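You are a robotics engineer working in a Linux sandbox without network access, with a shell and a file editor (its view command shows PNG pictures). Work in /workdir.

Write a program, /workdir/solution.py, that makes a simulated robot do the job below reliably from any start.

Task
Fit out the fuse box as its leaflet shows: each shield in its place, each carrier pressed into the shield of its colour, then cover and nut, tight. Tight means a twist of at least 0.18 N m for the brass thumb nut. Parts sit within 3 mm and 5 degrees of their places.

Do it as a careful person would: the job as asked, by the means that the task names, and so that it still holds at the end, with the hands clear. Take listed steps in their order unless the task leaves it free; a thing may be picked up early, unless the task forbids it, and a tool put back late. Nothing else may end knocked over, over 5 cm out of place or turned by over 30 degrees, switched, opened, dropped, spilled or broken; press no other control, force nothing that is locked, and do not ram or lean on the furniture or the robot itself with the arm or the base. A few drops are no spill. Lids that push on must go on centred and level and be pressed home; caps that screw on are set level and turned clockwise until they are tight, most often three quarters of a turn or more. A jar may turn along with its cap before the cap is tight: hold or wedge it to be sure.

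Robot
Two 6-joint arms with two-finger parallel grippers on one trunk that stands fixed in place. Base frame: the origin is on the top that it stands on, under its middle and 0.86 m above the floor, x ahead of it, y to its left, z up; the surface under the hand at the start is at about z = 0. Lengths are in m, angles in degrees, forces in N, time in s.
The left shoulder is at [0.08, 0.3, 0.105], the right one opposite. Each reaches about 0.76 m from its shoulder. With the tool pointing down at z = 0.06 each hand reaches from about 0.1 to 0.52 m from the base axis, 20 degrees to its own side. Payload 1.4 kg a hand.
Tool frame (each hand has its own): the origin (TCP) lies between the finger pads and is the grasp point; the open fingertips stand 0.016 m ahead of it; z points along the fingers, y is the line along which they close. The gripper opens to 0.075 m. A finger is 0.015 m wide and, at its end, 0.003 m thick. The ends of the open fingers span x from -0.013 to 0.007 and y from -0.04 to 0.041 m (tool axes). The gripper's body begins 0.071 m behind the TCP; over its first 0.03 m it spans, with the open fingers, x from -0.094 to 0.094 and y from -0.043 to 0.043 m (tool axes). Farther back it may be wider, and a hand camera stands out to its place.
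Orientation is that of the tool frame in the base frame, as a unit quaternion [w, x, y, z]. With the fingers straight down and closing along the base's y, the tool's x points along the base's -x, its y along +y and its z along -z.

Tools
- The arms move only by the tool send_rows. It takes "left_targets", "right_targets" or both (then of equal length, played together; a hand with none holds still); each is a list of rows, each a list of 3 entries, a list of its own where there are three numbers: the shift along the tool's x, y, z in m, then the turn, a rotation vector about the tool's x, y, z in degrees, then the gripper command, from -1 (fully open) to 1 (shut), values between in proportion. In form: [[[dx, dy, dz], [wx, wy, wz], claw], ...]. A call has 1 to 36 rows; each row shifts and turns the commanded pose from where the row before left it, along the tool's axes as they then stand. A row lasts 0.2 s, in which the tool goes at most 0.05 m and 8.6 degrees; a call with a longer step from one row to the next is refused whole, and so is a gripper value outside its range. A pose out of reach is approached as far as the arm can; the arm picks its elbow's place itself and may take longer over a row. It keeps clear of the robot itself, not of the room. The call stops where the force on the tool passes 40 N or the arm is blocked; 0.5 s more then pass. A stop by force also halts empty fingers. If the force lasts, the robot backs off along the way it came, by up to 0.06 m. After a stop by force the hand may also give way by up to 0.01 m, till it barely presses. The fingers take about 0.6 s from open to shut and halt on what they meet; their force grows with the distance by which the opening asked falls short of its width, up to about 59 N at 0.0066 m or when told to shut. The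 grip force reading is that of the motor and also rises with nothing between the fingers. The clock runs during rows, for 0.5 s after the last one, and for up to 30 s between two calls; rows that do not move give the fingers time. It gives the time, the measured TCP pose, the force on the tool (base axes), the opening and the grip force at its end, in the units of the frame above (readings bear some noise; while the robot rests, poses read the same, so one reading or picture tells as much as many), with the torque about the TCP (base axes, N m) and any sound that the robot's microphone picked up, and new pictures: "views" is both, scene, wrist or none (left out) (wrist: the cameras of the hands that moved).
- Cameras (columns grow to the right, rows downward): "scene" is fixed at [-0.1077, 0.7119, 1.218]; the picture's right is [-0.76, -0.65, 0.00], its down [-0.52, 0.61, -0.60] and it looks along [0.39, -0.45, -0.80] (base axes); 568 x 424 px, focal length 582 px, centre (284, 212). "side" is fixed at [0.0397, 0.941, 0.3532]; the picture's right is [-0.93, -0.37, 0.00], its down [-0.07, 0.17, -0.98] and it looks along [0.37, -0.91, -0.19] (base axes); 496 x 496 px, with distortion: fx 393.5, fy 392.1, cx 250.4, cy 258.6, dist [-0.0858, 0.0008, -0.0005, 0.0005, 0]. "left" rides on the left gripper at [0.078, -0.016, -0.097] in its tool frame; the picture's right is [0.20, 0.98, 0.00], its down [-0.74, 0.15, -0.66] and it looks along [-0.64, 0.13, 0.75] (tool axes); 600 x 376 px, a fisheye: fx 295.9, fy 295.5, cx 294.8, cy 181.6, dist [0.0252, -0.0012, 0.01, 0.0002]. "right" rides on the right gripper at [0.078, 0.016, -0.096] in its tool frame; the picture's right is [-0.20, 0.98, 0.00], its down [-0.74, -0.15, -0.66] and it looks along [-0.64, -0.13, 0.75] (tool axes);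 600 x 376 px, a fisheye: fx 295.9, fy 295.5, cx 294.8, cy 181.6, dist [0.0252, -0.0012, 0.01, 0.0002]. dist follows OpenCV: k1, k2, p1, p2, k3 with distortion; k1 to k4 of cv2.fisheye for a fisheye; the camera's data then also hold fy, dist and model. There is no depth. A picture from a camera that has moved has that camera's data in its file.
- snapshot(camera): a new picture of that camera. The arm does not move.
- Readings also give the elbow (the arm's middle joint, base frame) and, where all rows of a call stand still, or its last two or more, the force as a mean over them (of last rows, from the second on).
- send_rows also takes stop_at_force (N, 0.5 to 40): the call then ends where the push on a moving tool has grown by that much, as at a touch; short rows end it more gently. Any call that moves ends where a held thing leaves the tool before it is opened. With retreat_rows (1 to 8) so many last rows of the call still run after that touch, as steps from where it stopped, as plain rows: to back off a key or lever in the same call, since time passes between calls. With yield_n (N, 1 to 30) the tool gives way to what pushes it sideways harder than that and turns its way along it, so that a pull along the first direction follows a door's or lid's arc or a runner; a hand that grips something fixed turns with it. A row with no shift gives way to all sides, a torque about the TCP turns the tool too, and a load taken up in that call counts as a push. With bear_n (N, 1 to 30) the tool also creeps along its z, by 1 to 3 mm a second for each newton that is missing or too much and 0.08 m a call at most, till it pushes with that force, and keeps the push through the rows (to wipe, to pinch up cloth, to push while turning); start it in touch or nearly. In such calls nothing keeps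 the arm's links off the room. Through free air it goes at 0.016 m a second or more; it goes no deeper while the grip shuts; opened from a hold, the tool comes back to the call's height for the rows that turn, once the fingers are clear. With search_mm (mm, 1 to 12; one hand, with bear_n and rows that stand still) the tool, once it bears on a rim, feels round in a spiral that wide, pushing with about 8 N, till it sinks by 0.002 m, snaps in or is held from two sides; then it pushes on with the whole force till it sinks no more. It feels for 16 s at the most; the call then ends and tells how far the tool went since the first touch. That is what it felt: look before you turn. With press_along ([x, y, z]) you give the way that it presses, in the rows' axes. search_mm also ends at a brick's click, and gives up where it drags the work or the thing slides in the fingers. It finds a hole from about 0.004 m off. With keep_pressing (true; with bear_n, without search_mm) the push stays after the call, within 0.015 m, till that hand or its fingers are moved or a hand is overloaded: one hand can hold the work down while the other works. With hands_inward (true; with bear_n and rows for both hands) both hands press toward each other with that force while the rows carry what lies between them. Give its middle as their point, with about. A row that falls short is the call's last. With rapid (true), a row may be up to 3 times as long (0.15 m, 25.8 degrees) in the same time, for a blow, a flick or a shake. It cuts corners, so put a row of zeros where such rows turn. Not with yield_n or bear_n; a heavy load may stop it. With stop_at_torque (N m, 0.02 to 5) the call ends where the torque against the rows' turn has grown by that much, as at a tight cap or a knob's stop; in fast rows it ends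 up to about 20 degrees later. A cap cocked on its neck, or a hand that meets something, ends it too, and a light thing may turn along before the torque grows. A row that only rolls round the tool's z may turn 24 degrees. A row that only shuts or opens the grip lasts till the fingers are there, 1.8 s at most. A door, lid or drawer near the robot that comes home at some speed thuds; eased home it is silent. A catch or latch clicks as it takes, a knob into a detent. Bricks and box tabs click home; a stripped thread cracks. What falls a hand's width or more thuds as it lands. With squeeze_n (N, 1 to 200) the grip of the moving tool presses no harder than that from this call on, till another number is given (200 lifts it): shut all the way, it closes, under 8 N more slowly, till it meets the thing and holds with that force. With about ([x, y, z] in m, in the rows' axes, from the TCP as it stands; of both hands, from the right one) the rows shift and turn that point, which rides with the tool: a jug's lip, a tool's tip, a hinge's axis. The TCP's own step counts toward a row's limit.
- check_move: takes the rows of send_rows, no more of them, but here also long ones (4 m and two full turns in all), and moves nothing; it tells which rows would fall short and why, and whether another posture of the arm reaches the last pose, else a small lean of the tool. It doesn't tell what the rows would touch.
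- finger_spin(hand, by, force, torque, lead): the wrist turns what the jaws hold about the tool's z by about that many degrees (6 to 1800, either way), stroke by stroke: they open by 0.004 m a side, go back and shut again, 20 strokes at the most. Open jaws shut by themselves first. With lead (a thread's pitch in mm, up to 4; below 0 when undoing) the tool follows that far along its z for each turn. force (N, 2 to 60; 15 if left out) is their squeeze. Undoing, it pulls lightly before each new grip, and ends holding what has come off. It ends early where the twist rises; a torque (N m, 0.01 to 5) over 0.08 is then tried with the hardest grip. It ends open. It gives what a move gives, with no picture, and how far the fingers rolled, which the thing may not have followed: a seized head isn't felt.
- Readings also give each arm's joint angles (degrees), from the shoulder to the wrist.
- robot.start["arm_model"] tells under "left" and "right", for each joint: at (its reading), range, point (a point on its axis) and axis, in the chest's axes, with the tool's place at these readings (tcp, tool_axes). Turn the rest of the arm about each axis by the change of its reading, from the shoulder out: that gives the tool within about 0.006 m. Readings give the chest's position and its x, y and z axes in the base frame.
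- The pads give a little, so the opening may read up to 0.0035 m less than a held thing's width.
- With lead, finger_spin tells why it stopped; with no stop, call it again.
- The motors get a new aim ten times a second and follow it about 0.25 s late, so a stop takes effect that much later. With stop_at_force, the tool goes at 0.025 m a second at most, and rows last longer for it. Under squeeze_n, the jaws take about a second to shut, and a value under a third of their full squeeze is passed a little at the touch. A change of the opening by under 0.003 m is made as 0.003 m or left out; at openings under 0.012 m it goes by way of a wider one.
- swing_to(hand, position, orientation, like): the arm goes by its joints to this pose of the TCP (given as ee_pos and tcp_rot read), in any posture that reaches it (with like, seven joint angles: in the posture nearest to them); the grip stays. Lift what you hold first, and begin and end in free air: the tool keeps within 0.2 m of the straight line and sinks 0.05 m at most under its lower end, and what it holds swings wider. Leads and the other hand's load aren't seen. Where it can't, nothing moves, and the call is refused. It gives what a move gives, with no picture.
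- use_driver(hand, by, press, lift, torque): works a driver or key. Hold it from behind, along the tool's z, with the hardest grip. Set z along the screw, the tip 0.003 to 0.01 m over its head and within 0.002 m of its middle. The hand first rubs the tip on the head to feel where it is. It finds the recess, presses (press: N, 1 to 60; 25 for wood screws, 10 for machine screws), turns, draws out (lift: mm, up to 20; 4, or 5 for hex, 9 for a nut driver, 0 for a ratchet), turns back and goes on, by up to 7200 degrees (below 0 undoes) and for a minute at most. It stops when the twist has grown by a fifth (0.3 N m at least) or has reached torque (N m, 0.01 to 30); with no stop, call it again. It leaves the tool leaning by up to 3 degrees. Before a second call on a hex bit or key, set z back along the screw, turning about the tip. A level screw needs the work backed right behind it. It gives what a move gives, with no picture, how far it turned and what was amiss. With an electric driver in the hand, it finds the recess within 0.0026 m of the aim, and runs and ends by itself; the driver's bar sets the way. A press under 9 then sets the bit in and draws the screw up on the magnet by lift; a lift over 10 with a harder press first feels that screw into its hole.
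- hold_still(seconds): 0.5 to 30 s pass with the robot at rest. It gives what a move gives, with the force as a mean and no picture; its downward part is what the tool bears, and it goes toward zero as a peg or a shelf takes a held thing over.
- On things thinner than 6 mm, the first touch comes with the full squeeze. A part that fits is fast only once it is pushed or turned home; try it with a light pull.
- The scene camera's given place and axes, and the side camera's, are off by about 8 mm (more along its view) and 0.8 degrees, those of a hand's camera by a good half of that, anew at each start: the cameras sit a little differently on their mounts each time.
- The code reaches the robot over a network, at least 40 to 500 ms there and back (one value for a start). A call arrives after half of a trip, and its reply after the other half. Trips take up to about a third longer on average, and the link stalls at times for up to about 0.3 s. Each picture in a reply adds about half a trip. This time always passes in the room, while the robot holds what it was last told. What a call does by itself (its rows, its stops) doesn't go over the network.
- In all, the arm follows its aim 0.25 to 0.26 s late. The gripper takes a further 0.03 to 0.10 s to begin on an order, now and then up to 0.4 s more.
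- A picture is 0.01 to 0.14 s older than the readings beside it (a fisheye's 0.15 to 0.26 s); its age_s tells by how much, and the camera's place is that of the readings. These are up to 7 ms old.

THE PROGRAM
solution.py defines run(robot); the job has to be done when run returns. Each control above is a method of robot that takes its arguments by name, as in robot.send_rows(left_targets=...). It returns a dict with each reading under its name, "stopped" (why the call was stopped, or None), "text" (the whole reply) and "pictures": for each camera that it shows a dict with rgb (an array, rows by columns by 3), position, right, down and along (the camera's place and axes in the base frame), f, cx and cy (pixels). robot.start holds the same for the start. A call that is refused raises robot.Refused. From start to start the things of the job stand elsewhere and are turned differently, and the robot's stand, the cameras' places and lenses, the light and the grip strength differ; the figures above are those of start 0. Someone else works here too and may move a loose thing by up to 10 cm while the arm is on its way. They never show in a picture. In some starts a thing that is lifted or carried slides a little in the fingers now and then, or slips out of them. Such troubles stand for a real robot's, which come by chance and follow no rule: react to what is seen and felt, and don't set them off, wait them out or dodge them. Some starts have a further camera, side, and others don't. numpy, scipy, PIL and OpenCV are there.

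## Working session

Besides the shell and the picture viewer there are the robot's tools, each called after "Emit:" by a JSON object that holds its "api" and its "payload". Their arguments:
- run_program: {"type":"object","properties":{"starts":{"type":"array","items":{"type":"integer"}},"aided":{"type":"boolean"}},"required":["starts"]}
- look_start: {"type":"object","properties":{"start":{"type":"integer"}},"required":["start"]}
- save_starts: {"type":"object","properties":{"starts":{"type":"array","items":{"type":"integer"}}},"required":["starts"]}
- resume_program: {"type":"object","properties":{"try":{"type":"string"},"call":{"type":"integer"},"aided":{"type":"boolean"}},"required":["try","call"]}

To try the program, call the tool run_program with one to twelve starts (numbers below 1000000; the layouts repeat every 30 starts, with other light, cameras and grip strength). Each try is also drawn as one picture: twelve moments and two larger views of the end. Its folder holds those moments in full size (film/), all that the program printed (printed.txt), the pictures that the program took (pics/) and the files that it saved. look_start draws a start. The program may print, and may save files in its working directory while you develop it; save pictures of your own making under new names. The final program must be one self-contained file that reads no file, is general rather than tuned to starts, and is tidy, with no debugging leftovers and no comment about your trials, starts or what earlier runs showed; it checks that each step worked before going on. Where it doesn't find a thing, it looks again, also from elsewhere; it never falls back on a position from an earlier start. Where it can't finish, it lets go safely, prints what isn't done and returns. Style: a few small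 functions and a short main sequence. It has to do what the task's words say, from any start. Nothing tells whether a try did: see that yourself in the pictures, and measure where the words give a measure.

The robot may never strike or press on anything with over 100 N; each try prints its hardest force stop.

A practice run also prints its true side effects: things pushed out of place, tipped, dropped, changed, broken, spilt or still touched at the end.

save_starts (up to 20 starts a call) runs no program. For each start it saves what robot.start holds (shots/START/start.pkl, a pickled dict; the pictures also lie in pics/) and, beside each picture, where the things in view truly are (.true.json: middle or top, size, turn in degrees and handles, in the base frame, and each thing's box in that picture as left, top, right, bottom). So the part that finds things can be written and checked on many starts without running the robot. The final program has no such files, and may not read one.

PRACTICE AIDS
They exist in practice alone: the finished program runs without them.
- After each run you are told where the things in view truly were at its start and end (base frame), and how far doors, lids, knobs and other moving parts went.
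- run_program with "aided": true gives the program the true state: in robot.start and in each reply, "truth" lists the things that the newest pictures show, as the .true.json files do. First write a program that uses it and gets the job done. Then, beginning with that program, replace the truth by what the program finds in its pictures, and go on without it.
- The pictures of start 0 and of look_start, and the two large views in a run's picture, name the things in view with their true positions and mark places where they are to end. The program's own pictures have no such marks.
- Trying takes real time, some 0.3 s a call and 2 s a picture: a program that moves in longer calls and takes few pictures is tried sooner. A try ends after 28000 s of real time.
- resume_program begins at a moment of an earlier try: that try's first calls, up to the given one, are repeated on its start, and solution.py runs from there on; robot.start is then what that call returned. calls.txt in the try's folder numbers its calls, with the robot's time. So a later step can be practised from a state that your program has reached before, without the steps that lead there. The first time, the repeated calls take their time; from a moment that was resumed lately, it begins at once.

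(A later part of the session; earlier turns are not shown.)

```bash
cd /workdir/dev; cat src/c_view.py src/d_arm.py
```

```text
# ---------------------------------------------------------------- measuring in a picture

GAMMA = 2
Fit = namedtuple("Fit", "pose score count firmness")


def contrast(change, sign):
    """How strong an edge is, from the change of the three colours across it."""
    return np.where(sign == 0, np.sqrt((change ** 2).mean(-1)), np.maximum(0, sign * change.mean(-1)))


def sample(picture, spots, method=cv2.INTER_LINEAR, border=cv2.BORDER_REPLICATE):
    return cv2.remap(picture, spots.astype(np.float32), None, method, borderMode=border)


def behind(boxes, points, eye, skin):
    """Which points lie behind one of the boxes, each shrunk by skin, as seen from the eye."""
    ray = (eye - points)[:, None] + 1e-9
    a = (boxes[:, 0] + skin - points[:, None]) / ray
    b = (boxes[:, 1] - skin - points[:, None]) / ray
    enter, leave = np.minimum(a, b).max(-1), np.maximum(a, b).min(-1)
    return ((leave > enter) & (leave > 0) & (enter < 1)).any(1)


class View:
    """A fisheye picture and the pose of its camera."""

    def __init__(self, picture, pose):
        self.light = cv2.GaussianBlur(np.float32(picture["rgb"] / 255) ** GAMMA, (0, 0), 0.6)
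        self.rgb = 255 * self.light ** (1 / GAMMA)
        self.focal = np.array([picture["f"], picture["fy"]])
        self.centre = np.array([picture["cx"], picture["cy"]])
        self.lens = picture["dist"]
        self.pose = pose
        self.free = np.zeros(self.rgb.shape[:2], np.uint8)
        self.free[4:-4, 4:-4] = 1
        self.blockers = []

    def project(self, pose, points):
        local = apply(inv(self.pose) @ pose, points)
        off_axis = np.hypot(local[..., 0], local[..., 1]) + 1e-9
        angle = np.minimum(np.arctan2(off_axis, local[..., 2]), 1.4)
        radius = angle * np.polyval([*self.lens[::-1], 1], angle ** 2)
        return local[..., :2] * (radius / off_axis)[..., None] * self.focal + self.centre

    def mask_fingers(self):
        for pose, points in self.fingers:
            hull = cv2.convexHull(self.project(pose, points).astype(np.int32))
            cv2.fillConvexPoly(self.free, hull, 0)
            cv2.polylines(self.free, [hull], True, 0, 7)

    def in_sight(self, pose, points):
        seen = sample(self.free, self.project(pose, points)[None], cv2.INTER_NEAREST)[0] > 0
        for shape, place in self.blockers:
            local = inv(place)
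            seen &= ~behind(shape.boxes, apply(local @ pose, points), (local @ self.pose)[:3, 3], -1.2)
        return seen

    def outline(self, shape, pose):
        """The edge points in sight: their rows, pixels, normals and the pixels' change with the pose."""
        eye = (inv(pose) @ self.pose)[:3, 3]
        points = shape.edges[:, :3]
        edges = shape.edges[self.in_sight(pose, points) & ~behind(shape.boxes, points, eye, 0.4)]
        points = edges[:, :3]
        pixels = self.project(pose, points)
        slope = np.stack([self.project(pose, points + 0.01 * axis) - pixels for axis in np.eye(3)], 1) / 0.01
        normals = np.einsum("nk,nkj->nj", edges[:, 3:6], slope) @ [[0, -1], [1, 0]]
        normals /= norm(normals, axis=1)[:, None] + 1e-9
        push = np.einsum("nkj,nj->nk", slope, normals)
        across = (push * edges[:, 6:9]).sum(1)
        side = np.where(across < 0, -1, 1)[:, None]
        normals, push = normals * side, push * side
        rounding = edges[:, 11] * np.maximum(0, np.sqrt(2) * abs(across) - norm(push, axis=1))
        change = np.hstack([push, np.radians(np.cross(points, push))])
        crisp = (edges[:, 11] == 0) | (rounding > 0)        # a rounded edge shows only as a silhouette
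        return edges[crisp], (pixels - normals * rounding[:, None])[crisp], normals[crisp], change[crisp]

    def nearest_edges(self, pixels, normals, signs, reach):
        """How far along each normal the likeliest edge lies, and its contrast."""
        steps = np.arange(-reach - 1, reach + 1.01, 0.5)
        light = sample(self.light, pixels[:, None] + steps[:, None] * normals[:, None], cv2.INTER_CUBIC)
        colours = light * 255 / GAMMA * (abs(light.mean(1, keepdims=True)) + 0.002) ** (1 / GAMMA - 1)
        strength = contrast(colours[:, 2:] - colours[:, :-2], signs[:, None])
        before, here, after, steps = strength[:, :-2], strength[:, 1:-1], strength[:, 2:], steps[2:-2]
        merit = here * ((here >= before) & (here > after)) * np.exp(-0.85 * (steps / reach) ** 2)
        best = np.arange(len(pixels)), merit.argmax(1)
        bend = np.minimum(before[best] - 2 * here[best] + after[best], -1e-6)
        nudge = np.clip(0.25 * (before[best] - after[best]) / bend, -0.25, 0.25)
        return steps[best[1]] + nudge, here[best] * (merit[best] > 0)

    def sweep(self, shape, pose, span, yaws):
        """The best of the poses that shift the shape by up to span pixels and turn it by one of the yaws."""
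        smooth = cv2.GaussianBlur(self.rgb, (0, 0), 0.8)
        slopes = np.dstack([cv2.Sobel(smooth, -1, 1, 0), cv2.Sobel(smooth, -1, 0, 1)]) * self.free[..., None] / 8
        steps = np.arange(-span, span + 0.1, 1.5)
        moves = np.stack(np.meshgrid(steps, steps), -1).reshape(-1, 2)
        best, best_merit = pose, 0
        for turned in (pose @ turn(z=yaw) for yaw in yaws):
            edges, pixels, normals, _ = (part[::len(part) // 160 + 1] for part in self.outline(shape, turned))
            if len(edges) < 12:
                continue
            found = sample(slopes.astype(np.float32), pixels[:, None] + moves, cv2.INTER_NEAREST)
            nx, ny = normals.astype(np.float32).T[..., None, None]
            across, along = found[..., :3] * nx + found[..., 3:] * ny, found[..., :3] * ny - found[..., 3:] * nx
            strength = np.maximum(0, contrast(across, edges[:, 9:10]) - np.sqrt((along ** 2).mean(-1)))
            merit = edges[:, 10] @ (strength / (strength + 8)) / edges[:, 10].sum()
            if merit.max() > best_merit:
                middle = edges[:, :3].mean(0)
                sideways = turned[:3, :3].T @ self.pose[:3, :2]
                slope = self.project(turned, middle + sideways.T) - self.project(turned, middle)
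                best = turned @ shift(*sideways @ np.linalg.solve(slope.T, moves[merit.argmax()]))
                best_merit = merit.max()
        return best

    def fit(self, shape, guess, doubt, span=0, yaws=(0,)):
        """Fits the shape's edges; doubt tells how far the pose may lie from the guess on its six axes."""
        pose = self.sweep(shape, guess, span, yaws) if span else guess
        prior = np.diag(1 / np.square(doubt))
        for reach in (5, 4, 3, 3, 2, 2, 2):
            edges, pixels, normals, change = self.outline(shape, pose)
            if len(edges) < 12:
                return Fit(guess, 0, 0, None)
            gaps, strength = self.nearest_edges(pixels, normals, edges[:, 9], reach)
            trust = weights = edges[:, 10] * strength ** 2 / (strength ** 2 + 36)
            back = between(pose, guess)
            for _ in range(4):
                firmness = change.T @ (change * weights[:, None])
                step = np.linalg.solve(firmness + prior, change.T @ (weights * gaps) + prior @ back)
                weights = trust / (1 + ((gaps - change @ step) / (0.35 * reach)) ** 2) ** 2
            pose = pose @ twist(step)
        return Fit(pose, weights.sum() / edges[:, 10].sum(), len(edges), firmness)

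    def candidates(self, shape, floor):
        """Poses on that floor where the picture, seen as from above, is like the shape's sketch."""
        steps = np.arange(-200, 200, shape.cell)
        x, y = np.meshgrid(*(self.pose[:2, 3] + 160 * self.pose[:2, 2])[:, None] + steps)
        pixels = self.project(np.eye(4), np.dstack([x, y, np.full_like(x, floor + shape.size[2])]))
        seen = np.float32(sample(self.free, pixels, cv2.INTER_NEAREST))
        grey = sample(self.rgb @ np.float32(shape.mix) / 3, pixels) * seen
        half = int((norm(shape.size[:2]) + 8) / shape.cell)
        grid = np.dstack(np.meshgrid(*[shape.cell * np.arange(-half, half + 1)] * 2, [0]))
        likeness = []
        for yaw in shape.yaws:
            sketch, area = np.float32(shape.sketch(*apply(turn(z=-yaw), grid)[..., :2].transpose(2, 0, 1)))
            sketch = cv2.GaussianBlur(sketch, (0, 0), 0.7) * area
            pairs = (seen, area), (grey, area), (grey ** 2, area), (seen, sketch), (seen, sketch ** 2), (grey, sketch)
            count, total, squares, drawn, drawn_squares, product = (
                cv2.filter2D(a, -1, b, borderType=cv2.BORDER_CONSTANT) for a, b in pairs)
            count = np.maximum(count, 1)
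            spread = (squares - total ** 2 / count + 9 * count) * (drawn_squares - drawn ** 2 / count)
            match = (product - total * drawn / count) / np.sqrt(np.maximum(spread, 1))
            likeness.append((abs(match) if shape is CARRIER else match) * np.minimum(1, count / area.sum() + 0.2))
        best, yaws = np.max(likeness, 0), np.array(shape.yaws)[np.argmax(likeness, 0)]
        peaks = np.argwhere((best == cv2.dilate(best, np.ones((15, 15)))) & (best > 0.5))
        peaks = sorted(map(tuple, peaks), key=lambda peak: -best[peak])[:12 if shape in (SHIELD, CARRIER) else 4]
        return [flat(x[peak], y[peak], floor, yaws[peak]) for peak in peaks]

    def colour(self, shape, pose):
        """The colour of a shield or carrier, from its top or, as that may glare, from the side that shows."""
        dx, dy, top = shape.size
        eye = (inv(pose) @ self.pose)[:3, 3]
        spread = np.linspace(-0.7, 0.7, 9)
        faces = [[(x * dx, y * dy, top) for x in (-0.6, 0.6) for y in spread],
                 [(np.sign(eye[0]) * dx, y * dy, top - 5) for y in spread] if abs(eye[0]) > abs(eye[1]) else
                 [(x * dx, np.sign(eye[1]) * dy, top - 5) for x in spread]]
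        for points, palest in zip(map(np.array, faces), (0.62, 0.42)):
            colours = sample(self.rgb, self.project(pose, points)[None])[0][self.in_sight(pose, points)]
            red, green, blue = np.median(colours, 0) if len(colours) else (1, 1, 1)
            if min(red, green, blue) < palest * max(red, green, blue):
                return "blue" if blue > red else "red" if green - blue < 0.35 * (red - blue) else "yellow"
        return "white"


# ---------------------------------------------------------------- the arms

def camera_pose(picture):
    axes = np.transpose([picture["right"], picture["down"], picture["along"]])
    return shift(*1000 * np.array(picture["position"])) @ turn(*Rotation.from_matrix(axes).as_rotvec(degrees=True))


class Arm:
    """One arm. Its methods take and give true poses, which the calibration relates to the read ones."""

    def __init__(self, robot, side):
        self.robot, self.side = robot, side
        model, chest = robot.start["arm_model"][side], np.array(robot.start["chest position"])
        joints = [k for k, (low, high) in enumerate(model["range"]) if low < high]
        self.zero, self.limits, self.axes, points = (np.array(model[key])[joints]
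                                                     for key in ("at", "range", "axis", "point"))
        self.limits += (1.5, -1.5)
        self.limits[2, 0] = 20
        self.axes /= norm(self.axes, axis=1)[:, None]
        self.points = 1000 * (points + chest)
        axes = Rotation.from_matrix(np.transpose(model["tool_axes"])).as_rotvec(degrees=True)
        self.zero_pose = shift(*1000 * (model["tcp"] + chest)) @ turn(*axes)
        self.error = np.zeros(11)       # six joint offsets, sag of shoulder and elbow, turn of the camera
        self.angles = self.zero
        self.note(robot.start)
        self.command, self.opening = self.read, OPEN
        self.mount = inv(self.read) @ camera_pose(robot.start["pictures"][side])
        self.goal = self.pose()
        self.wait_at(370 if side == "left" else -250)
        self.load = self.grasp = self.source = None     # the thing held, its pose in the tool's frame, where it stood

    def note(self, reply):
        position, (w, x, y, z) = reply[self.side + "_ee_pos"], reply[self.side + "_tcp_rot"]
        self.read = shift(*1000 * np.array(position)) @ turn(*Rotation.from_quat([x, y, z, w]).as_rotvec(degrees=True))
        self.angles = self.solve(self.read, self.angles)
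        self.width = 1000 * reply[self.side + "_grip_width"]
        self.force = np.array(reply[self.side + "_contact_force"])
        return reply

    def chain(self, angles):
        """The tool's pose at these joint angles, and each joint's axis and place."""
        pose, axes, points = np.eye(4), [], []
        for axis, point, angle in zip(self.axes, self.points, angles - self.zero):
            axes.append(pose[:3, :3] @ axis)
            points.append(apply(pose, point))
            pose = pose @ shift(*point) @ turn(*axis * angle) @ shift(*-point)
        return pose @ self.zero_pose, np.array(axes), np.array(points)

    def solve(self, goal, angles):
        """The joint angles for a pose, whatever their limits; nan where it is too far away."""
        for _ in range(30):
            pose, axes, points = self.chain(angles)
            gap = (between(pose, goal).reshape(2, 3) @ pose[:3, :3].T).ravel()
            if norm(gap) < 0.01:
                return angles
            change = np.hstack([np.radians(np.cross(axes, pose[:3, 3] - points)), axes]).T
            step = np.linalg.solve(change.T @ change + 1e-3 * np.eye(6), change.T @ gap)
            angles = angles + step * min(1, 20 / abs(step).max())
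        return np.full(6, np.nan)

    def allows(self, angles):
        return bool(np.all((self.limits[:, 0] < angles) & (angles < self.limits[:, 1])))

    def offsets(self, angles):
        points = self.chain(angles)[2]
        levers = norm(points[3, :2] - points[1:3, :2], axis=1) / 400
        return self.error[:6] + np.r_[0, self.error[6:8] * levers, 0, 0, 0]

    def pose(self, angles=None):
        """The tool's true pose."""
        angles = self.angles if angles is None else angles
        return self.chain(angles + self.offsets(angles))[0]

    def aim(self, goal):
        """The joint readings that put the tool truly at the goal."""
        angles = self.solve(goal, self.zero)
        return angles if np.isnan(angles[0]) else angles - self.offsets(angles - self.error[:6])

    def reaches(self, *goals):
        return all(self.allows(self.aim(goal)) for goal in goals)

    def plan(self, goals, pace):
        """The commanded pose after each row of a straight path through the goals; None if out of reach."""
        poses, angles = [self.command], self.angles
        for goal in map(self.aim, goals):
            if not self.allows(goal):
                return None
            start = poses[-1]
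            step = between(start, self.chain(goal)[0])
            count = int(max(norm(step[:3]) / pace, norm(step[3:]) / 8)) + 1
            for share in np.linspace(0, 1, count + 1)[1:]:
                poses.append(start @ twist(share * step))
                angles = self.solve(poses[-1], angles)
                if not self.allows(angles):
                    return None
            poses.append(poses[-1])
        return poses

    def rows(self, poses):
        steps = [between(a, b) for a, b in zip(poses, poses[1:])]
        rows = [[(step[:3] / 1000).tolist(), step[3:].tolist(), 1 - 2 * self.opening / OPEN] for step in steps]
        return {self.side + "_targets": rows}

    def commands(self, goals):
        return [self.command] + [self.chain(self.aim(goal))[0] for goal in goals]

    def clears(self, goals):
        """Whether the hand could pass through the goals without meeting the robot itself."""
        return self.reaches(*goals) and "fall short" not in self.robot.check_move(**self.rows(self.commands(goals)))["text"]

    def send(self, poses, **options):
        for first in range(0, len(poses) - 1, 36):
            reply = self.note(self.robot.send_rows(**self.rows(poses[first:first + 37]), **options))
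            reply["stopped"] = reply["stopped"] or ("out of reach" if "out of reach" in reply["text"] else None)
            if reply["stopped"]:
                note('STOPPED', self.side, reply["stopped"][:100], self.width, self.force)  # DEV
                break
        self.command = self.read if reply["stopped"] or "bear_n" in options else poses[-1]
        if self.load and self.width < GRIPS[self.load.shape].width - 4:
            lost, self.load = self.load, None
            lost.pose = self.pose() @ self.grasp
            raise Amiss(f"the {lost} is no longer in the {self.side} hand", lost)
        return reply

    def renew_command(self):
        """Rows count from the commanded pose, which is known only roughly after a touch; this sets it anew."""
        x, y, z, w = Rotation.from_matrix(self.command[:3, :3]).as_quat()
        position = (self.command[:3, 3] / 1000).tolist()
        self.note(self.robot.swing_to(hand=self.side, position=position, orientation=[w, x, y, z]))

    def follow(self, goals, **options):
        """One row to each of the goals."""
        self.goal = goals[-1]
        return self.send(self.commands(goals), **options)

    def steer(self, goal):
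        """Goes on to a nearby goal, and makes up for some of what the joints' friction left of the last one."""
        step = 0.6 * between(self.pose(), self.goal) + between(self.goal, goal)
        shares = np.linspace(0, 1, int(norm(step) / 7) + 2)
        self.send([self.command @ twist(share * step) for share in shares])
        self.goal = goal
        note('      gap', (goal - self.pose())[:3, 3])  # DEV

    def slide(self, *offsets, **options):
        """One row to each of the offsets, which count from the commanded pose along the table's axes."""
        return self.send([self.command] + [shift(*offset) @ self.command for offset in offsets], **options)

    def press(self, force, rows=4, **options):
        return self.slide(*np.zeros((rows, 3)), bear_n=force, press_along=(-self.pose()[2, :3]).tolist(), **options)

    def grip(self, opening, **options):
        self.opening = opening
        return self.send([self.command] * 3, **options)

    def rise(self, height):
        self.slide(*[(0, 0, up) for up in height * np.array([0.12, 0.3, 0.6, 1])])
        self.renew_command()

    def raised(self, pose, lean, height):
        """The pose lifted till all that hangs below is at that height, and leant outward to spare the wrist."""
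        points = FINGER[:4] if self.load is None else apply(self.grasp, self.load.shape.corners())
        middle = apply(pose, points).mean(0)
        out = middle - self.points[0]
        axis = np.array([out[1], -out[0], 0]) / norm(out[:2])
        pose = shift(*middle) @ turn(*lean * axis) @ shift(*-middle) @ pose
        return shift(z=max(0, height - apply(pose, points)[:, 2].min())) @ pose

    def travel(self, goal, height=CLEAR, exact=True):
        """Goes up, across at a safe height and down to the goal, or to a leant pose there if not exact."""
        for lean in range(0, 45, 4):
            path = [self.raised(self.pose(), lean, height), self.raised(goal, lean, height)] + [goal] * exact
            poses = self.plan(path, 35)
            if poses is not None:
                if self.send(poses)["stopped"]:
                    raise Amiss(f"the {self.side} arm was stopped on its way")
                self.goal = path[-1]
                return
        raise Stuck(f"the {self.side} hand finds no way to {np.round(goal[:3, 3])}")

    def wait_at(self, y):
        """Sets where the hand waits while the other one works: at that y, with the arm folded up high."""
        swing = np.degrees(np.arcsin((y - self.points[0, 1]) / 185)) * self.axes[0, 2]
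        self.parking = self.chain(np.array([swing, -28, 83, 79, 90, 0]))[0]

    def park(self):
        if norm(between(self.pose(), self.parking)[:3]) > 50:
            self.travel(self.parking, exact=False)

    def camera(self, angles):
        return self.pose(angles) @ shift(z=TIP) @ turn(*self.error[8:]) @ shift(z=-TIP) @ self.mount

    def shot(self):
        return self.send([self.command] * 2, views="wrist")["pictures"][self.side], self.angles

    def look(self, shot=None):
        """A view through the hand's camera, without the gripper's own parts."""
        picture, angles = shot or self.shot()
        view = View(picture, self.camera(angles))
        view.free[-45:] = 0
        view.fingers = [(self.pose(angles), (FINGER + (0, self.width / 2, 0)) * (1, k, 1)) for k in (-1, 1)]
        if self.load is None:
            view.mask_fingers()
        return view

    def find_fingers(self, shots):
        """Corrects the camera's place on the hand from the fingers' outline in the mean of the pictures."""
        view = View({**shots[0][0], "rgb": np.mean([picture["rgb"] for picture, _ in shots], 0)}, self.mount)
        fingers = fingers_shape(self.width)
        starts = [view.sweep(fingers, shift(*depth * self.mount[:3, 2]), 27, (0,)) for depth in (-10, -5, 0, 5, 10)]
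        fits = [view.fit(fingers, start, (8, 8, 8, 0.4, 0.4, 0.4)) for start in starts]
        self.mount = inv(max(fits, key=lambda fit: fit.score).pose) @ self.mount
```

```bash
cd /workdir/dev; cat src/e_survey.py src/f_steps.py
```

```text
# ---------------------------------------------------------------- finding the things

# Where each hand first looks from: x, y, z, yaw, tilt.
LOOKOUTS = {
    "left": [(400, 220, 130, 0, 0), (300, 190, 160, 0, 0), (225, 200, 160, -10, 0), (270, 170, 135, -90, 0),
             (300, 30, 125, -90, 10), (290, 20, 130, -20, 0), (280, 280, 135, -80, 0)],
    "right": [(370, -205, 130, 0, 0), (340, -160, 125, -80, 0), (220, -160, 125, -60, 0), (175, -190, 125, 10, 0),
              (290, -190, 120, 90, 5), (300, -90, 125, 90, 15), (260, 50, 130, 85, 22), (260, 20, 130, 45, 15),
              (270, -200, 130, 10, 0)]}
ARM_DOUBT = np.array([0.7, 1.5, 1.5, 2.5, 2.5, 2.5, 1, 1, 0.3, 0.3, 0.3])
ROUGH = (12, 12, 12, 3, 3, 6)       # how far a thing may lie from its guess, before the calibration
FINE = (5, 5, 1.5, 0.5, 0.5, 5)     # and after it

Sighting = namedtuple("Sighting", "shape colour fit")


class Thing:
    def __init__(self, shape, colour, pose):
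        self.shape, self.colour, self.pose = shape, colour, pose

    def __str__(self):
        return f"{self.colour} {NAMES[self.shape]}".strip()


def measure(view, shape, guess, doubt, span):
    """A sighting of such a thing near the guess, or None."""
    fit = view.fit(shape, guess, doubt, span, (-4, -2, 0, 2, 4))
    fit = view.fit(shape, fit.pose, doubt)
    if fit.score > 0.45 and fit.count > 0.35 * len(shape.edges):
        return Sighting(shape, view.colour(shape, fit.pose) if shape in (SHIELD, CARRIER) else "", fit)
    return None


def sightings(view, kinds, doubt):
    """The things of these shapes and floors in a view; of two that claim the same spot, the better fit stays."""
    found = [seen for shape, floor in kinds for guess in view.candidates(shape, floor)
             if (seen := measure(view, shape, guess, doubt, 18 if shape in (BASE, COVER) else 4))]
    spots = [view.project(seen.fit.pose, np.array([0, 0, seen.shape.size[2]])) for seen in found]
    return [seen for seen, spot in zip(found, spots) if not any(
        other.fit.score > seen.fit.score and (norm(spot - at) < 12 or seen.shape is other.shape in (BASE, COVER))
        for other, at in zip(found, spots))]


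def gather(records):
    """Groups the sightings by thing; each record is an arm, its joint angles, the view and a sighting."""
    groups = {}
    for arm, angles, view, seen in sorted(records, key=lambda record: -record[3].fit.score):
        relative = inv(view.pose) @ seen.fit.pose
        pose = arm.camera(angles) @ relative
        near = (thing for thing in groups if thing.shape is seen.shape
                and apart(thing.pose, pose) < (70 if seen.shape in (BASE, COVER) else 30))
        thing = next(near, Thing(seen.shape, seen.colour, flat(*pose[:2, 3], seen.shape.floor, heading(pose))))
        groups.setdefault(thing, []).append((arm, tuple(angles), relative, seen))
    for thing, group in groups.items():
        colours = [seen.colour for *_, seen in group]
        thing.colour = max(colours, key=lambda colour: colours.count(colour) * (1 if colour == "white" else 2))
    return groups


def calibrate(arms, groups):
    """Solves for the arms' errors and the things' places, given that all things stand upright."""
    terms = []
    for thing, group in groups.items():
        for arm, angles, relative, seen in group:
            ray = np.r_[inv(relative)[:3, 3], 0, 0, 0]
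            spread = (inv(2 * seen.fit.firmness + 1e-4 * np.eye(6)) + np.outer(ray, ray) * 0.007 ** 2
                      + np.diag([1.2, 1.2, 1.2, 0.3, 0.3, 0.3]) ** 2)
            terms.append((thing, (arm, angles), relative, inv(np.linalg.cholesky(spread))))

    def misfits(unknowns):
        errors = unknowns[:22].reshape(2, 11)
        arms[0].error, arms[1].error = errors
        for thing, (x, y, yaw) in zip(groups, unknowns[22:].reshape(-1, 3)):
            thing.pose = flat(x, y, thing.shape.floor, yaw)
        cameras = {(arm, angles): arm.camera(np.array(angles)) for arm, angles in {term[1] for term in terms}}
        gaps = [weight @ between(thing.pose, cameras[shot] @ relative) for thing, shot, relative, weight in terms]
        return np.r_[np.ravel([gap / (1 + gap @ gap / 8) ** 0.35 for gap in gaps]), (errors / ARM_DOUBT).ravel()]

    places = np.ravel([[*thing.pose[:2, 3], heading(thing.pose)] for thing in groups])
    misfits(least_squares(misfits, np.r_[arms[0].error, arms[1].error, places], ftol=1e-3, max_nfev=15).x)


def is_wanted(thing, others):
    """Whether the leaflet has room for one more such thing, and none of the others stands in its place."""
    count = max(1, [colour for colour, _ in WAYS].count(thing.colour))
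    return sum(str(other) == str(thing) for other in others) < count and not any(
        within(*(inv(other.pose) @ thing.pose)[:2, 3], *other.shape.size[:2]) for other in others)


def survey(arms):
    """Looks the table over with both hands, calibrates them on what they see, and returns the things."""
    shots = []
    for arm in arms:
        for x, y, z, yaw, tilt in LOOKOUTS[arm.side]:
            arm.travel(shift(x, y, z) @ pointing_down(yaw, tilt), exact=False)
            shots.append((arm, arm.shot()))
        arm.find_fingers([shot for taker, shot in shots if taker is arm])
    groups = gather([(arm, shot[1], view, seen) for arm, shot in shots for view in [arm.look(shot)]
                     for seen in sightings(view, [(shape, shape.floor) for shape in NAMES], ROUGH)])
    calibrate(arms, groups)
    groups = gather([(arm, shot[1], view, seen) for arm, shot in shots for view in [arm.look(shot)] for thing in groups
                     if norm(thing.pose[:3, 3] - view.pose[:3, 3]) < 320
                     and (seen := measure(view, thing.shape, thing.pose, ROUGH, 6))])
    evidence = {thing: sum(seen.fit.score - 0.47 for *_, seen in group) for thing, group in groups.items()}
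    things = []
    for thing in sorted(groups, key=evidence.get, reverse=True):
        if evidence[thing] > 0.25 and is_wanted(thing, things):
            things.append(thing)
        else: note('dropped', thing, thing.pose[:3, 3], '%.2f' % evidence[thing])  # DEV
    calibrate(arms, {thing: groups[thing] for thing in things})
    for thing in things: note('found', thing, thing.pose[:3, 3], '%.0f %.2f' % (heading(thing.pose), evidence[thing]))  # DEV
    return things
# ---------------------------------------------------------------- taking and setting down

Grip = namedtuple("Grip", "depth width margin squeeze")
GRIPS = {SHIELD: Grip(6.5, 46, 7, 25), CARRIER: Grip(15, 44, 7, 50), COVER: Grip(22, 59, 16, 20),
         NUT: Grip(9, 25, 11, 20)}
FLOORS = [(BASE, DECK), (COVER, 0), (COVER, DECK), (SHIELD, 2), (SHIELD, DECK + 2), (CARRIER, TRAY), (CARRIER, DECK - 5),
          (NUT, 2), (NUT, DECK), (NUT, DECK + 48)]
HELD = (2, 0.3, 2, 0.2, 1.5, 0.2)   # how far a held thing may lie from its guess
NEAR = (3, 3, 1.5, 0.7, 0.7, 2)     # and one that was measured before
KNOWN = (0.5, 1, 0.5, 0.3, 0.3, 0.5)    # and one that was measured from nearly the same posture


def facing(arm, shape, pose):
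    """The pose set level, and the round nut turned as suits the arm."""
    return flat(*pose[:3, 3], {"left": -90, "right": 165}[arm.side] if shape is NUT else heading(pose))


def holding(arm, shape, *places):
    """The tool's pose on such a thing, with the least tilt that reaches all the places; else None."""
    tilts = range(0, 26 if shape is CARRIER and arm.side == "right" else 16, 2)
    if shape is NUT and arm.side == "right":        # it lies near the shoulder, so the hand leans away from that
        tilts = range(-15, 16, 5)
    for tilt in tilts:
        grip = (shift(z=shape.size[2] - GRIPS[shape].depth) @ pointing_down(180 * (arm.side == "right"), tilt)
                @ shift(z=-TIP))
        if all(arm.reaches(shift(z=up) @ facing(arm, shape, place) @ grip) for place in places for up in (0, 34)):
            return grip
    return None


def squared(grasp):
    """A thing's pose in the tool's frame once the fingers have centred and squared it."""
    pitch = np.degrees(np.arctan2(grasp[0, 2], grasp[2, 2]))
    return shift(grasp[0, 3], 0, grasp[2, 3]) @ turn(y=pitch) @ turn(z=180 * (grasp[1, 1] < 0))


class Bench:
    """The two arms, what is known of the things, and the handling that all steps share."""

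    def __init__(self, robot):
        self.arms = self.left, self.right = Arm(robot, "left"), Arm(robot, "right")
        self.things, self.spots, self.claimed = [], [], []
        self.base = None

    def look_round(self):
        self.things = survey(self.arms)
        self.spots = [thing.pose for thing in self.things if thing.shape is SHIELD]
        self.right.wait_at(np.clip(min((spot[1, 3] for spot in self.spots), default=0) - 200, -320, -250))
        self.base = self.claim(BASE)

    def claim(self, shape, colour=""):
        """Such a thing that no step has had yet, the one nearest to the left shoulder."""
        free = [thing for thing in self.things
                if (thing.shape, thing.colour) == (shape, colour) and thing not in self.claimed]
        if not free:
            free = [Thing(shape, colour, shift(280, 200 if shape in (BASE, COVER) else -150))]
            self.find(free[0])
            self.things += free
        self.claimed.append(min(free, key=lambda thing: apart(thing.pose, shift(*self.left.points[0]))))
        return self.claimed[-1]

    def find(self, thing):
        """Looks for a thing from over its last place, then from all the lookouts, then from beside them."""
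        outlooks = [(arm, shift(x + 30 * k, y, z + 15 * k) @ pointing_down(yaw - 20 * k, tilt)) for k in (0, 1)
                    for arm, (x, y, z, yaw, tilt) in sorted(
                        ((arm, lookout) for arm in self.arms for lookout in LOOKOUTS[arm.side]),
                        key=lambda pair: apart(shift(*pair[1][:2]), thing.pose))]
        arm = self.left if thing.pose[1, 3] > -50 else self.right
        above = flat(*thing.pose[:2, 3], 135, -50 if arm is self.left else 10) @ pointing_down()
        kinds = [(shape, floor) for shape, floor in FLOORS if shape is thing.shape or {shape, thing.shape} == {SHIELD, CARRIER}]
        for arm, pose in [(arm, above)] + outlooks:
            try:
                self.go(arm, pose, exact=False)
            except Stuck:
                continue
            found = [seen.fit.pose for seen in sightings(self.look(arm), kinds, FINE) if self.could_be(thing, seen)]
            note('find', thing, arm.side, [p[:3, 3] for p in found])  # DEV
            if found:
                self.shift_with(thing, level(min(found, key=lambda pose: apart(pose, thing.pose))))
                return
        raise Stuck(f"the {thing} is nowhere to be seen")

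    def could_be(self, thing, seen):
        return (seen.shape, seen.colour) == (thing.shape, thing.colour) and seen.fit.score > 0.5 and not any(
            other is not thing and other.shape is thing.shape and apart(other.pose, seen.fit.pose) < 15
            for other in self.things)

    def shift_with(self, thing, pose):
        """Notes a thing's new place, and that of the parts on it if it is the base."""
        move = pose @ inv(thing.pose)
        parts = [other for other in self.things if thing.shape is BASE and other.pose[2, 3] > 20
                 and within(*(inv(thing.pose) @ other.pose)[:2, 3], 110, 10)]
        for other in {thing, *parts}:
            other.pose = move @ other.pose

    def go(self, arm, pose, exact=True):
        """Parks the other arm, and takes this one to the pose."""
        for other in self.arms:
            if other is not arm:
                other.park()
        arm.travel(pose, exact=exact)

    def refit(self, view, thing, doubt, span=0, least=0.4):
        """Measures a thing anew where it is expected to stand."""
        view.blockers = [(other.shape, other.pose) for other in self.things
                         if other is not thing and apart(other.pose, thing.pose) < 170]
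        fit = view.fit(thing.shape, level(thing.pose), doubt, span, (-2, 0, 2))
        note('   ', thing, '%.2f' % fit.score, fit.count, between(thing.pose, fit.pose))  # DEV
        show(view, thing.shape, fit.pose)  # DEV
        if fit.score < least:
            raise Amiss(f"the {thing} is not where it should be", thing)
        thing.pose = fit.pose

    def look(self, arm):
        """A view through the hand's camera; it also tells how a held thing lies in the fingers now."""
        view, thing = arm.look(), arm.load
        if thing:
            guess = arm.pose() @ squared(arm.grasp)
            fits = [view.fit(thing.shape, guess, HELD)]
            if fits[0].score < 0.42:
                fits += [view.fit(thing.shape, arm.pose() @ twist((x, 0, z, 0, pitch, 0)) @ squared(arm.grasp), HELD)
                         for x in (-4, 0, 4) for z in (0, 3, 6, 9) for pitch in (-12, -6, 0, 6, 12)]
            fit = max(fits, key=lambda fit: fit.score + 0.05 * (fit is fits[0]))
            note('    held', thing, '%.2f' % fit.score, len(fits), between(guess, fit.pose))  # DEV
            show(view, thing.shape, fit.pose)  # DEV
            thing.pose, arm.grasp = fit.pose, inv(arm.pose()) @ fit.pose
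            view.mask_fingers()
        return view

    def take(self, arm, thing, place):
        """Grips the thing in a way that also reaches the place."""
        grip, (depth, width, margin, squeeze) = holding(arm, thing.shape, thing.pose, place), GRIPS[thing.shape]
        if grip is None:
            raise Stuck(f"the {thing} is out of reach")
        note('take', thing, arm.side, 'tilt %.0f' % np.degrees(np.arcsin(abs(grip[0, 2]))), thing.pose[:3, 3])  # DEV
        thing.pose, arm.opening = facing(arm, thing.shape, thing.pose), width + margin
        self.go(arm, shift(z=depth + 18) @ thing.pose @ grip)
        for span, heights in (12, (depth + 12, depth + 7)), (0, (depth + 3, depth / 2, 0)):
            self.refit(self.look(arm), thing, FINE, span)
            for height in heights:
                arm.steer(shift(z=height) @ level(thing.pose) @ grip)
        arm.grip(0, squeeze_n=squeeze)
        note('   width %.1f' % arm.width)  # DEV
        if abs(arm.width - width) > 3.5:
            arm.grip(width + margin)
            raise Amiss(f"the fingers did not close well on the {thing}", thing)
        arm.load, arm.grasp, arm.source = thing, inv(arm.pose()) @ thing.pose, thing.pose

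    def line_up(self, arm, anchor, seat, rim, doubt=NEAR):
        """Brings the held thing straight over its seat on the anchor, to just above the rim that it has to pass."""
        arm.rise(30)
        self.go(arm, level(anchor.pose) @ seat @ shift(z=rim + 18) @ inv(arm.grasp))
        for span, least, heights in (12, 0.42, (13, 8)), (0, 0.3, (4.5, 2)):
            self.refit(self.look(arm), anchor, doubt, span, least)
            note('   rel', between(anchor.pose @ seat, arm.load.pose), true_rel(arm.load, anchor, seat))  # DEV
            for height in heights:
                self.lower(arm, anchor.pose @ seat, rim + height)

    def lower(self, arm, place, height):
        arm.steer(place @ shift(z=height) @ inv(arm.grasp))

    def check_sunk(self, arm, place, height):
        """Raises Amiss unless the held thing has come down to that height over its place."""
        note('   down', between(place, arm.pose() @ arm.grasp), arm.force, sounds())  # DEV
        if between(place, arm.pose() @ arm.grasp)[2] > height:
            raise Amiss(f"the {arm.load} is caught on an edge")

    def let_go(self, arm):
        thing, arm.load = arm.load, None
        thing.pose = arm.pose() @ arm.grasp
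        arm.grip(GRIPS[thing.shape].width + GRIPS[thing.shape].margin)
        arm.rise(25)

    def set_down(self, arm, place):
        """Sets the held thing on a bare place."""
        arm.rise(30)
        self.go(arm, shift(z=18) @ place @ inv(arm.grasp))
        self.look(arm)
        for height in (10, 4):
            self.lower(arm, place, height)
        arm.press(2)
        self.let_go(arm)

    def plug(self, arm, shield):
        """Puts the held carrier's blades into the shield."""
        self.line_up(arm, shield, np.eye(4), 12)
        self.lower(arm, shield.pose, 3)
        self.check_sunk(arm, shield.pose, 7)

    def pass_on(self, thing):
        """The right hand leaves the thing within the left one's reach: a carrier in the last way, else in the tray."""
        arm = self.right
        if thing.shape is CARRIER:
            shield = max((other for other in self.things if other.shape is SHIELD),
                         key=lambda other: (inv(self.base.pose) @ other.pose)[0, 3])
            if not arm.load:
                self.take(arm, thing, shield.pose)
            self.plug(arm, shield)
            rest = -2 if thing.colour == shield.colour else SEATED      # only its own colour meets the clip
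            self.lower(arm, shield.pose, rest + 2)
            self.let_go(arm)
            thing.pose = shield.pose @ shift(z=rest)
            return
        spots = [facing(arm, thing.shape, spot) for spot in self.spots
                 if all(apart(spot, other.pose) > 45 for other in self.things)
                 and all(holding(hand, thing.shape, spot) is not None for hand in self.arms)]
        if not spots:
            raise Stuck(f"there is no free spot to hand the {thing} over")
        spot = min(spots, key=lambda spot: spot[0, 3])
        if not arm.load:
            self.take(arm, thing, spot)
        self.set_down(arm, spot)

    def fetch(self, thing, place):
        """Gets the thing into the left hand."""
        if not self.left.load:
            crowded = thing.pose[1, 3] < self.right.parking[1, 3] + 175
            if self.right.load or crowded or holding(self.left, thing.shape, thing.pose, place) is None:
                self.pass_on(thing)
            self.take(self.left, thing, place)

    def persist(self, step, *things):
        """Runs a step till it works, and looks again for whatever goes missing in it."""
        lost = None
        for _ in range(8):
            try:
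                if lost:
                    self.find(lost)
                    lost = None
                return step(self, *things)
            except Amiss as trouble:
                print(f"Trying again: {trouble}.")
                note('AMISS', trouble)  # DEV
                lost = trouble.lost or lost
        raise Stuck(f"the {things[0]} would not go into its place")

    def withdraw(self):
        for arm in self.arms:
            try:
                if arm.load:
                    self.set_down(arm, arm.source)
                arm.park()
            except (Amiss, Stuck) as trouble:
                print(f"While withdrawing: {trouble}.")
```

```bash
cd /workdir/dev; cat src/g_job.py; cat harness.py; cat build.sh
```

```text
# ---------------------------------------------------------------- the steps of the leaflet

def is_at(thing, place, height):
    return apart(thing.pose, place) < 4.5 and between(place, thing.pose)[2] < height


def check_seated(bench, thing, seat, most):
    """Looks whether a thing that was just let go sits level in its seat on the base."""
    view = bench.look(bench.left)
    bench.refit(view, thing, (3, 3, 3, 3, 3, 3), 8, 0.3)
    bench.refit(view, bench.base, NEAR, 0, 0.3)
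    offset = inv(bench.base.pose @ seat) @ thing.pose
    note('PLACED', thing, between(np.eye(4), offset), true_rel(thing, bench.base, seat))  # DEV
    if slant(offset) > 3 or not is_at(thing, bench.base.pose @ seat, most):
        raise Amiss(f"the {thing} does not sit in its place")


def fit_shield(bench, shield, x):
    arm, base, seat = bench.left, bench.base, shift(x=x)
    bench.fetch(shield, base.pose @ seat)
    bench.line_up(arm, base, seat, 4)
    bench.lower(arm, base.pose @ seat, 0)
    arm.press(3)
    bench.check_sunk(arm, base.pose @ seat, 2.8)
    bench.let_go(arm)
    check_seated(bench, shield, seat, 3)


def fit_carrier(bench, carrier, shield):
    arm = bench.left
    bench.fetch(carrier, shield.pose)
    if not is_at(carrier, shield.pose, 4):          # one that is in its clip would lift the base if pulled
        bench.plug(arm, shield)
    for force in (27, 32):
        reply = arm.slide(*[(0, 0, -down) for down in np.arange(2, 36, 1.5)], stop_at_force=force)
        snapped = "snap" in str(reply.get("heard"))
        note('   pushed', between(shield.pose, arm.pose() @ arm.grasp), arm.force, reply.get("heard"))  # DEV
        if snapped:
            break
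    bench.let_go(arm)
    carrier.pose = shield.pose @ shift(z=SEATED + 2)
    bench.refit(bench.look(arm), carrier, (1, 1, 4, 1, 1, 1), 0, 0.2)
    note('PLACED', carrier, between(shield.pose, carrier.pose), true_rel(carrier, shield, np.eye(4)))  # DEV
    if not is_at(carrier, shield.pose, SEATED + (4.5 if snapped else 2)):
        raise Amiss(f"the {carrier} is not home")


def fit_cover(bench, cover):
    arm, base, seat = bench.left, bench.base, np.eye(4)
    if not arm.load:                                # the cover will hide the stud, so it is measured first
        arm.opening = OPEN
        bench.go(arm, level(base.pose) @ shift(z=82) @ pointing_down())
        bench.refit(bench.look(arm), base, NEAR, 12)
    bench.fetch(cover, base.pose)
    bench.line_up(arm, base, seat, 38, KNOWN)
    for height in (34, 28, 23, 19, 15, 12, 3):
        bench.lower(arm, base.pose, height)
        bench.check_sunk(arm, base.pose, height + 4)
    arm.press(4)
    bench.check_sunk(arm, base.pose, 2.5)
    bench.let_go(arm)
    check_seated(bench, cover, seat, 2.5)


def start_nut(bench, nut):
    """Sets the nut on the stud and turns it till a light pull shows that the thread has taken it."""
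    arm, base, seat = bench.left, bench.base, shift(z=COVER.size[2])
    bench.fetch(nut, base.pose @ seat)
    bench.line_up(arm, base, seat, 7.5, KNOWN)
    bench.lower(arm, base.pose @ seat, 6)
    arm.press(3)
    arm.renew_command()
    note('   set', between(base.pose @ seat, arm.pose() @ arm.grasp), arm.force)  # DEV
    arm.follow([base.pose @ seat @ flat(0, 0, 5.5, -yaw) @ inv(arm.grasp) for yaw in range(5, 41, 5)])
    before = arm.pose()[2, 3]  # DEV
    arm.slide((0, 0, 4), (0, 0, 8))
    note('   pull', arm.pose()[2, 3] - before, arm.force)  # DEV
    if arm.force[2] > -4.5:
        raise Amiss("the thread has not taken the nut")
    arm.slide((0, 0, -4), (0, 0, -7))
    arm.load, nut.pose = None, base.pose @ seat @ shift(z=6.5)


def fit_nut(bench, nut):
    """Runs the nut down stroke by stroke, then tightens it slowly with a firm grip."""
    arm, seat = bench.left, level(bench.base.pose) @ shift(z=COVER.size[2])
    opening = GRIPS[NUT].width + GRIPS[NUT].margin
    if arm.load or not is_at(nut, seat, 10):
        start_nut(bench, nut)
        seat = level(bench.base.pose) @ shift(z=COVER.size[2])

    def arc(first, last, step):
        tool = shift(z=max(0, between(seat, nut.pose)[2]) / 2 + 5) @ pointing_down() @ shift(z=-TIP)
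        return [seat @ turn(z=yaw) @ tool for yaw in np.linspace(first, last, int(abs(first - last) / step) + 2)]

    def yaw_now():
        return heading(inv(seat) @ arm.pose() @ pointing_down())

    arm.grip(opening)
    if apart(arm.pose(), seat) > 8:
        bench.go(arm, arc(0, 0, 1)[0])
    first = next((yaw for yaw in (135, 105, 75) if arm.clears(arc(yaw_now(), yaw + 8, 15))), 45)
    last = next((yaw for yaw in (-45, -30, -15) if arm.clears(arc(yaw_now(), yaw - 8, 15))), 0)
    note('   strokes', first, last)  # DEV
    near_end = False
    for _ in range(3400 // (first - last)):
        arm.follow(arc(yaw_now(), first, 20), rapid=True)
        arm.steer(arm.goal)
        bench.refit(bench.look(arm), nut, (1, 1, 3, 0.5, 0.5, 1), 0, 0.25)
        arm.grip(0, squeeze_n=50 if near_end else 30)
        if abs(arm.width - GRIPS[NUT].width) > 3.5:
            arm.grip(opening)
            raise Amiss("the fingers did not close well on the nut", nut)
        reply = arm.follow(arc(first, last, 3 if near_end else 15), rapid=not near_end,
                           stop_at_torque=TIGHT if near_end else 0.2)
        resists = "torque" in (reply["stopped"] or "")
        note('   stroke', between(seat, nut.pose)[:3], resists, near_end, reply["left_moment"], reply.get("heard"), true_rel(nut, bench.base, shift(z=44.5)))  # DEV
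        arm.grip(opening)
        if resists:
            arm.renew_command()
        if resists and near_end and is_at(nut, seat, 2.5):
            arm.rise(30)
            return
        near_end = resists
    raise Stuck("the nut does not come tight")


def run(robot):
    bench = Bench(robot)
    to_do = [f"{part} {way}" for part in ("shield", "carrier") for way in range(1, 7)] + ["cover", "nut"]
    try:
        bench.look_round()
        save_state('survey', bench)  # DEV
        shields = []
        for way, (colour, x) in enumerate(WAYS, 1):
            shields.append(bench.claim(SHIELD, colour))
            bench.persist(fit_shield, shields[-1], x)
            to_do.remove(f"shield {way}")
        save_state('shields', bench)  # DEV
        for way in (3, 2, 1, 5, 4, 6):      # no carrier on the camera's side of the next one, where that can be helped
            bench.persist(fit_carrier, bench.claim(CARRIER, WAYS[way - 1][0]), shields[way - 1])
            to_do.remove(f"carrier {way}")
        save_state('carriers', bench)  # DEV
        for name, shape, step in ("cover", COVER, fit_cover), ("nut", NUT, fit_nut):
            bench.persist(step, bench.claim(shape))
            to_do.remove(name)
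            save_state(name, bench)  # DEV
    except (Amiss, Stuck, robot.Refused) as trouble:
        print(f"Stopped: {trouble}.")
    bench.withdraw()
    print("Not done: " + ", ".join(to_do) + "." if to_do else "The fuse box is fitted out.")

# practice only: records every call of the robot
import pickle as _pickle, time as _time, traceback as _tb, io as _io, os as _os
np.set_printoptions(precision=1,suppress=True,linewidth=200)
class Recorder:
    def __init__(s,robot):
        s._r=robot;s.start=robot.start;s.Refused=robot.Refused;s.log=[('start',{},robot.start)];s.truth={}
    def __getattr__(s,name):
        f=getattr(s._r,name)
        def call(**k):
            r=f(**k);s.log.append((name,k,r));return r
        return call
    def save(s):
        out=[]
        for name,k,r in s.log:
            r=dict(r)
            if name!='start': r['pictures']={c:{a:b for a,b in p.items() if a!='rgb'} for c,p in r.get('pictures',{}).items()}
            out.append((name,k,r))
        _pickle.dump(out,open('log.pkl','wb'))
def save_state(name,obj):
    class P(_pickle.Pickler):
        def persistent_id(s,o):
            if isinstance(o,Shape): return NAMES.get(o)
            if isinstance(o,Recorder): return 'robot'
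            if isinstance(o,type) and o.__name__ in globals() and globals()[o.__name__] is o and o.__module__==Shape.__module__: return 'class '+o.__name__
    P(open(name+'.state','wb')).dump(obj);note('state',name,'after call',len(REC.log)-1)
def load_state(path,robot):
    class U(_pickle.Unpickler):
        def persistent_load(s,k):
            return robot if k=='robot' else globals()[k[6:]] if k.startswith('class ') else {n:S for S,n in NAMES.items()}[k]
    return U(open('/workdir/runs/'+path+'.state','rb')).load()
def note(*a):
    with open('notes.txt','a') as f: print('[%d]'%(len(REC.log)-1),*a,file=f)
_main=run
def run(robot):
    global REC
    REC=rec=Recorder(robot);t=_time.time()
    try: _main(rec)
    except Exception: _tb.print_exc()
    finally: rec.save();print('calls',len(rec.log),'cpu',round(_time.process_time()),'real',round(_time.time()-t))
def show(view,S,T):
    if not hasattr(view,'dev'):
        view.dev=cv2.resize((255*(view.rgb.clip(0,255)/255.)**0.7).astype(np.uint8),None,fx=2,fy=2,interpolation=cv2.INTER_CUBIC)[...,::-1].copy();view.n=len(REC.log)-1
    for u in (view.outline(S,T)[1]+0.5)*2-0.5: cv2.circle(view.dev,tuple(np.rint(u*16).astype(int)),13,(0,255,0),-1,cv2.LINE_AA,4)
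    cv2.imwrite('v%03d.jpg'%view.n,view.dev)
def true_rel(thing,anchor,seat):
    for n,k,r in REC.log[::-1]:
        t=[t for t in r.get('truth',[]) if t['name'].endswith('base')]
        if t: base=flat(t[0]['centre'][0]*1000,t[0]['centre'][1]*1000,36,t[0]['yaw'])@shift(y=13.4);break
    else: return ''
    if anchor.shape is SHIELD: seat=shift(x=min((x for _,x in WAYS),key=lambda x:apart(base@shift(x=x),anchor.pose)))
    r=[r for n,k,r in REC.log if r.get('truth')][-1]
    c=[np.r_[between(base@seat,flat(t['centre'][0]*1000,t['centre'][1]*1000,t['foot_top_z'][0]*1000,t.get('yaw',0)))[[0,1,2,5]],t['tilt']] for t in r['truth'] if t['name'].endswith(NAMES[thing.shape]) and t['name'].startswith(thing.colour)]
    return 'TRUE %s'%min(c,key=lambda v:norm(v[:2])) if c else 'TRUE unseen'
SKIP={'stopped','text','time','pictures','truth','arm_model','chest position','chest axes'}
def sounds():
    r=REC.log[-1][2]
    return [k+': '+str(v) for k,v in r.items() if k not in SKIP and not k.startswith(('left_','right_')) and 'joints allow' not in k]
#!/bin/sh
# build.sh [experiment.py] : library -> dev/sol.py ; practice program -> solution.py
cd /workdir/dev
cat src/*.py | grep -v '# DEV$' > sol.py
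cat src/*.py $1 harness.py > ../solution.py
```

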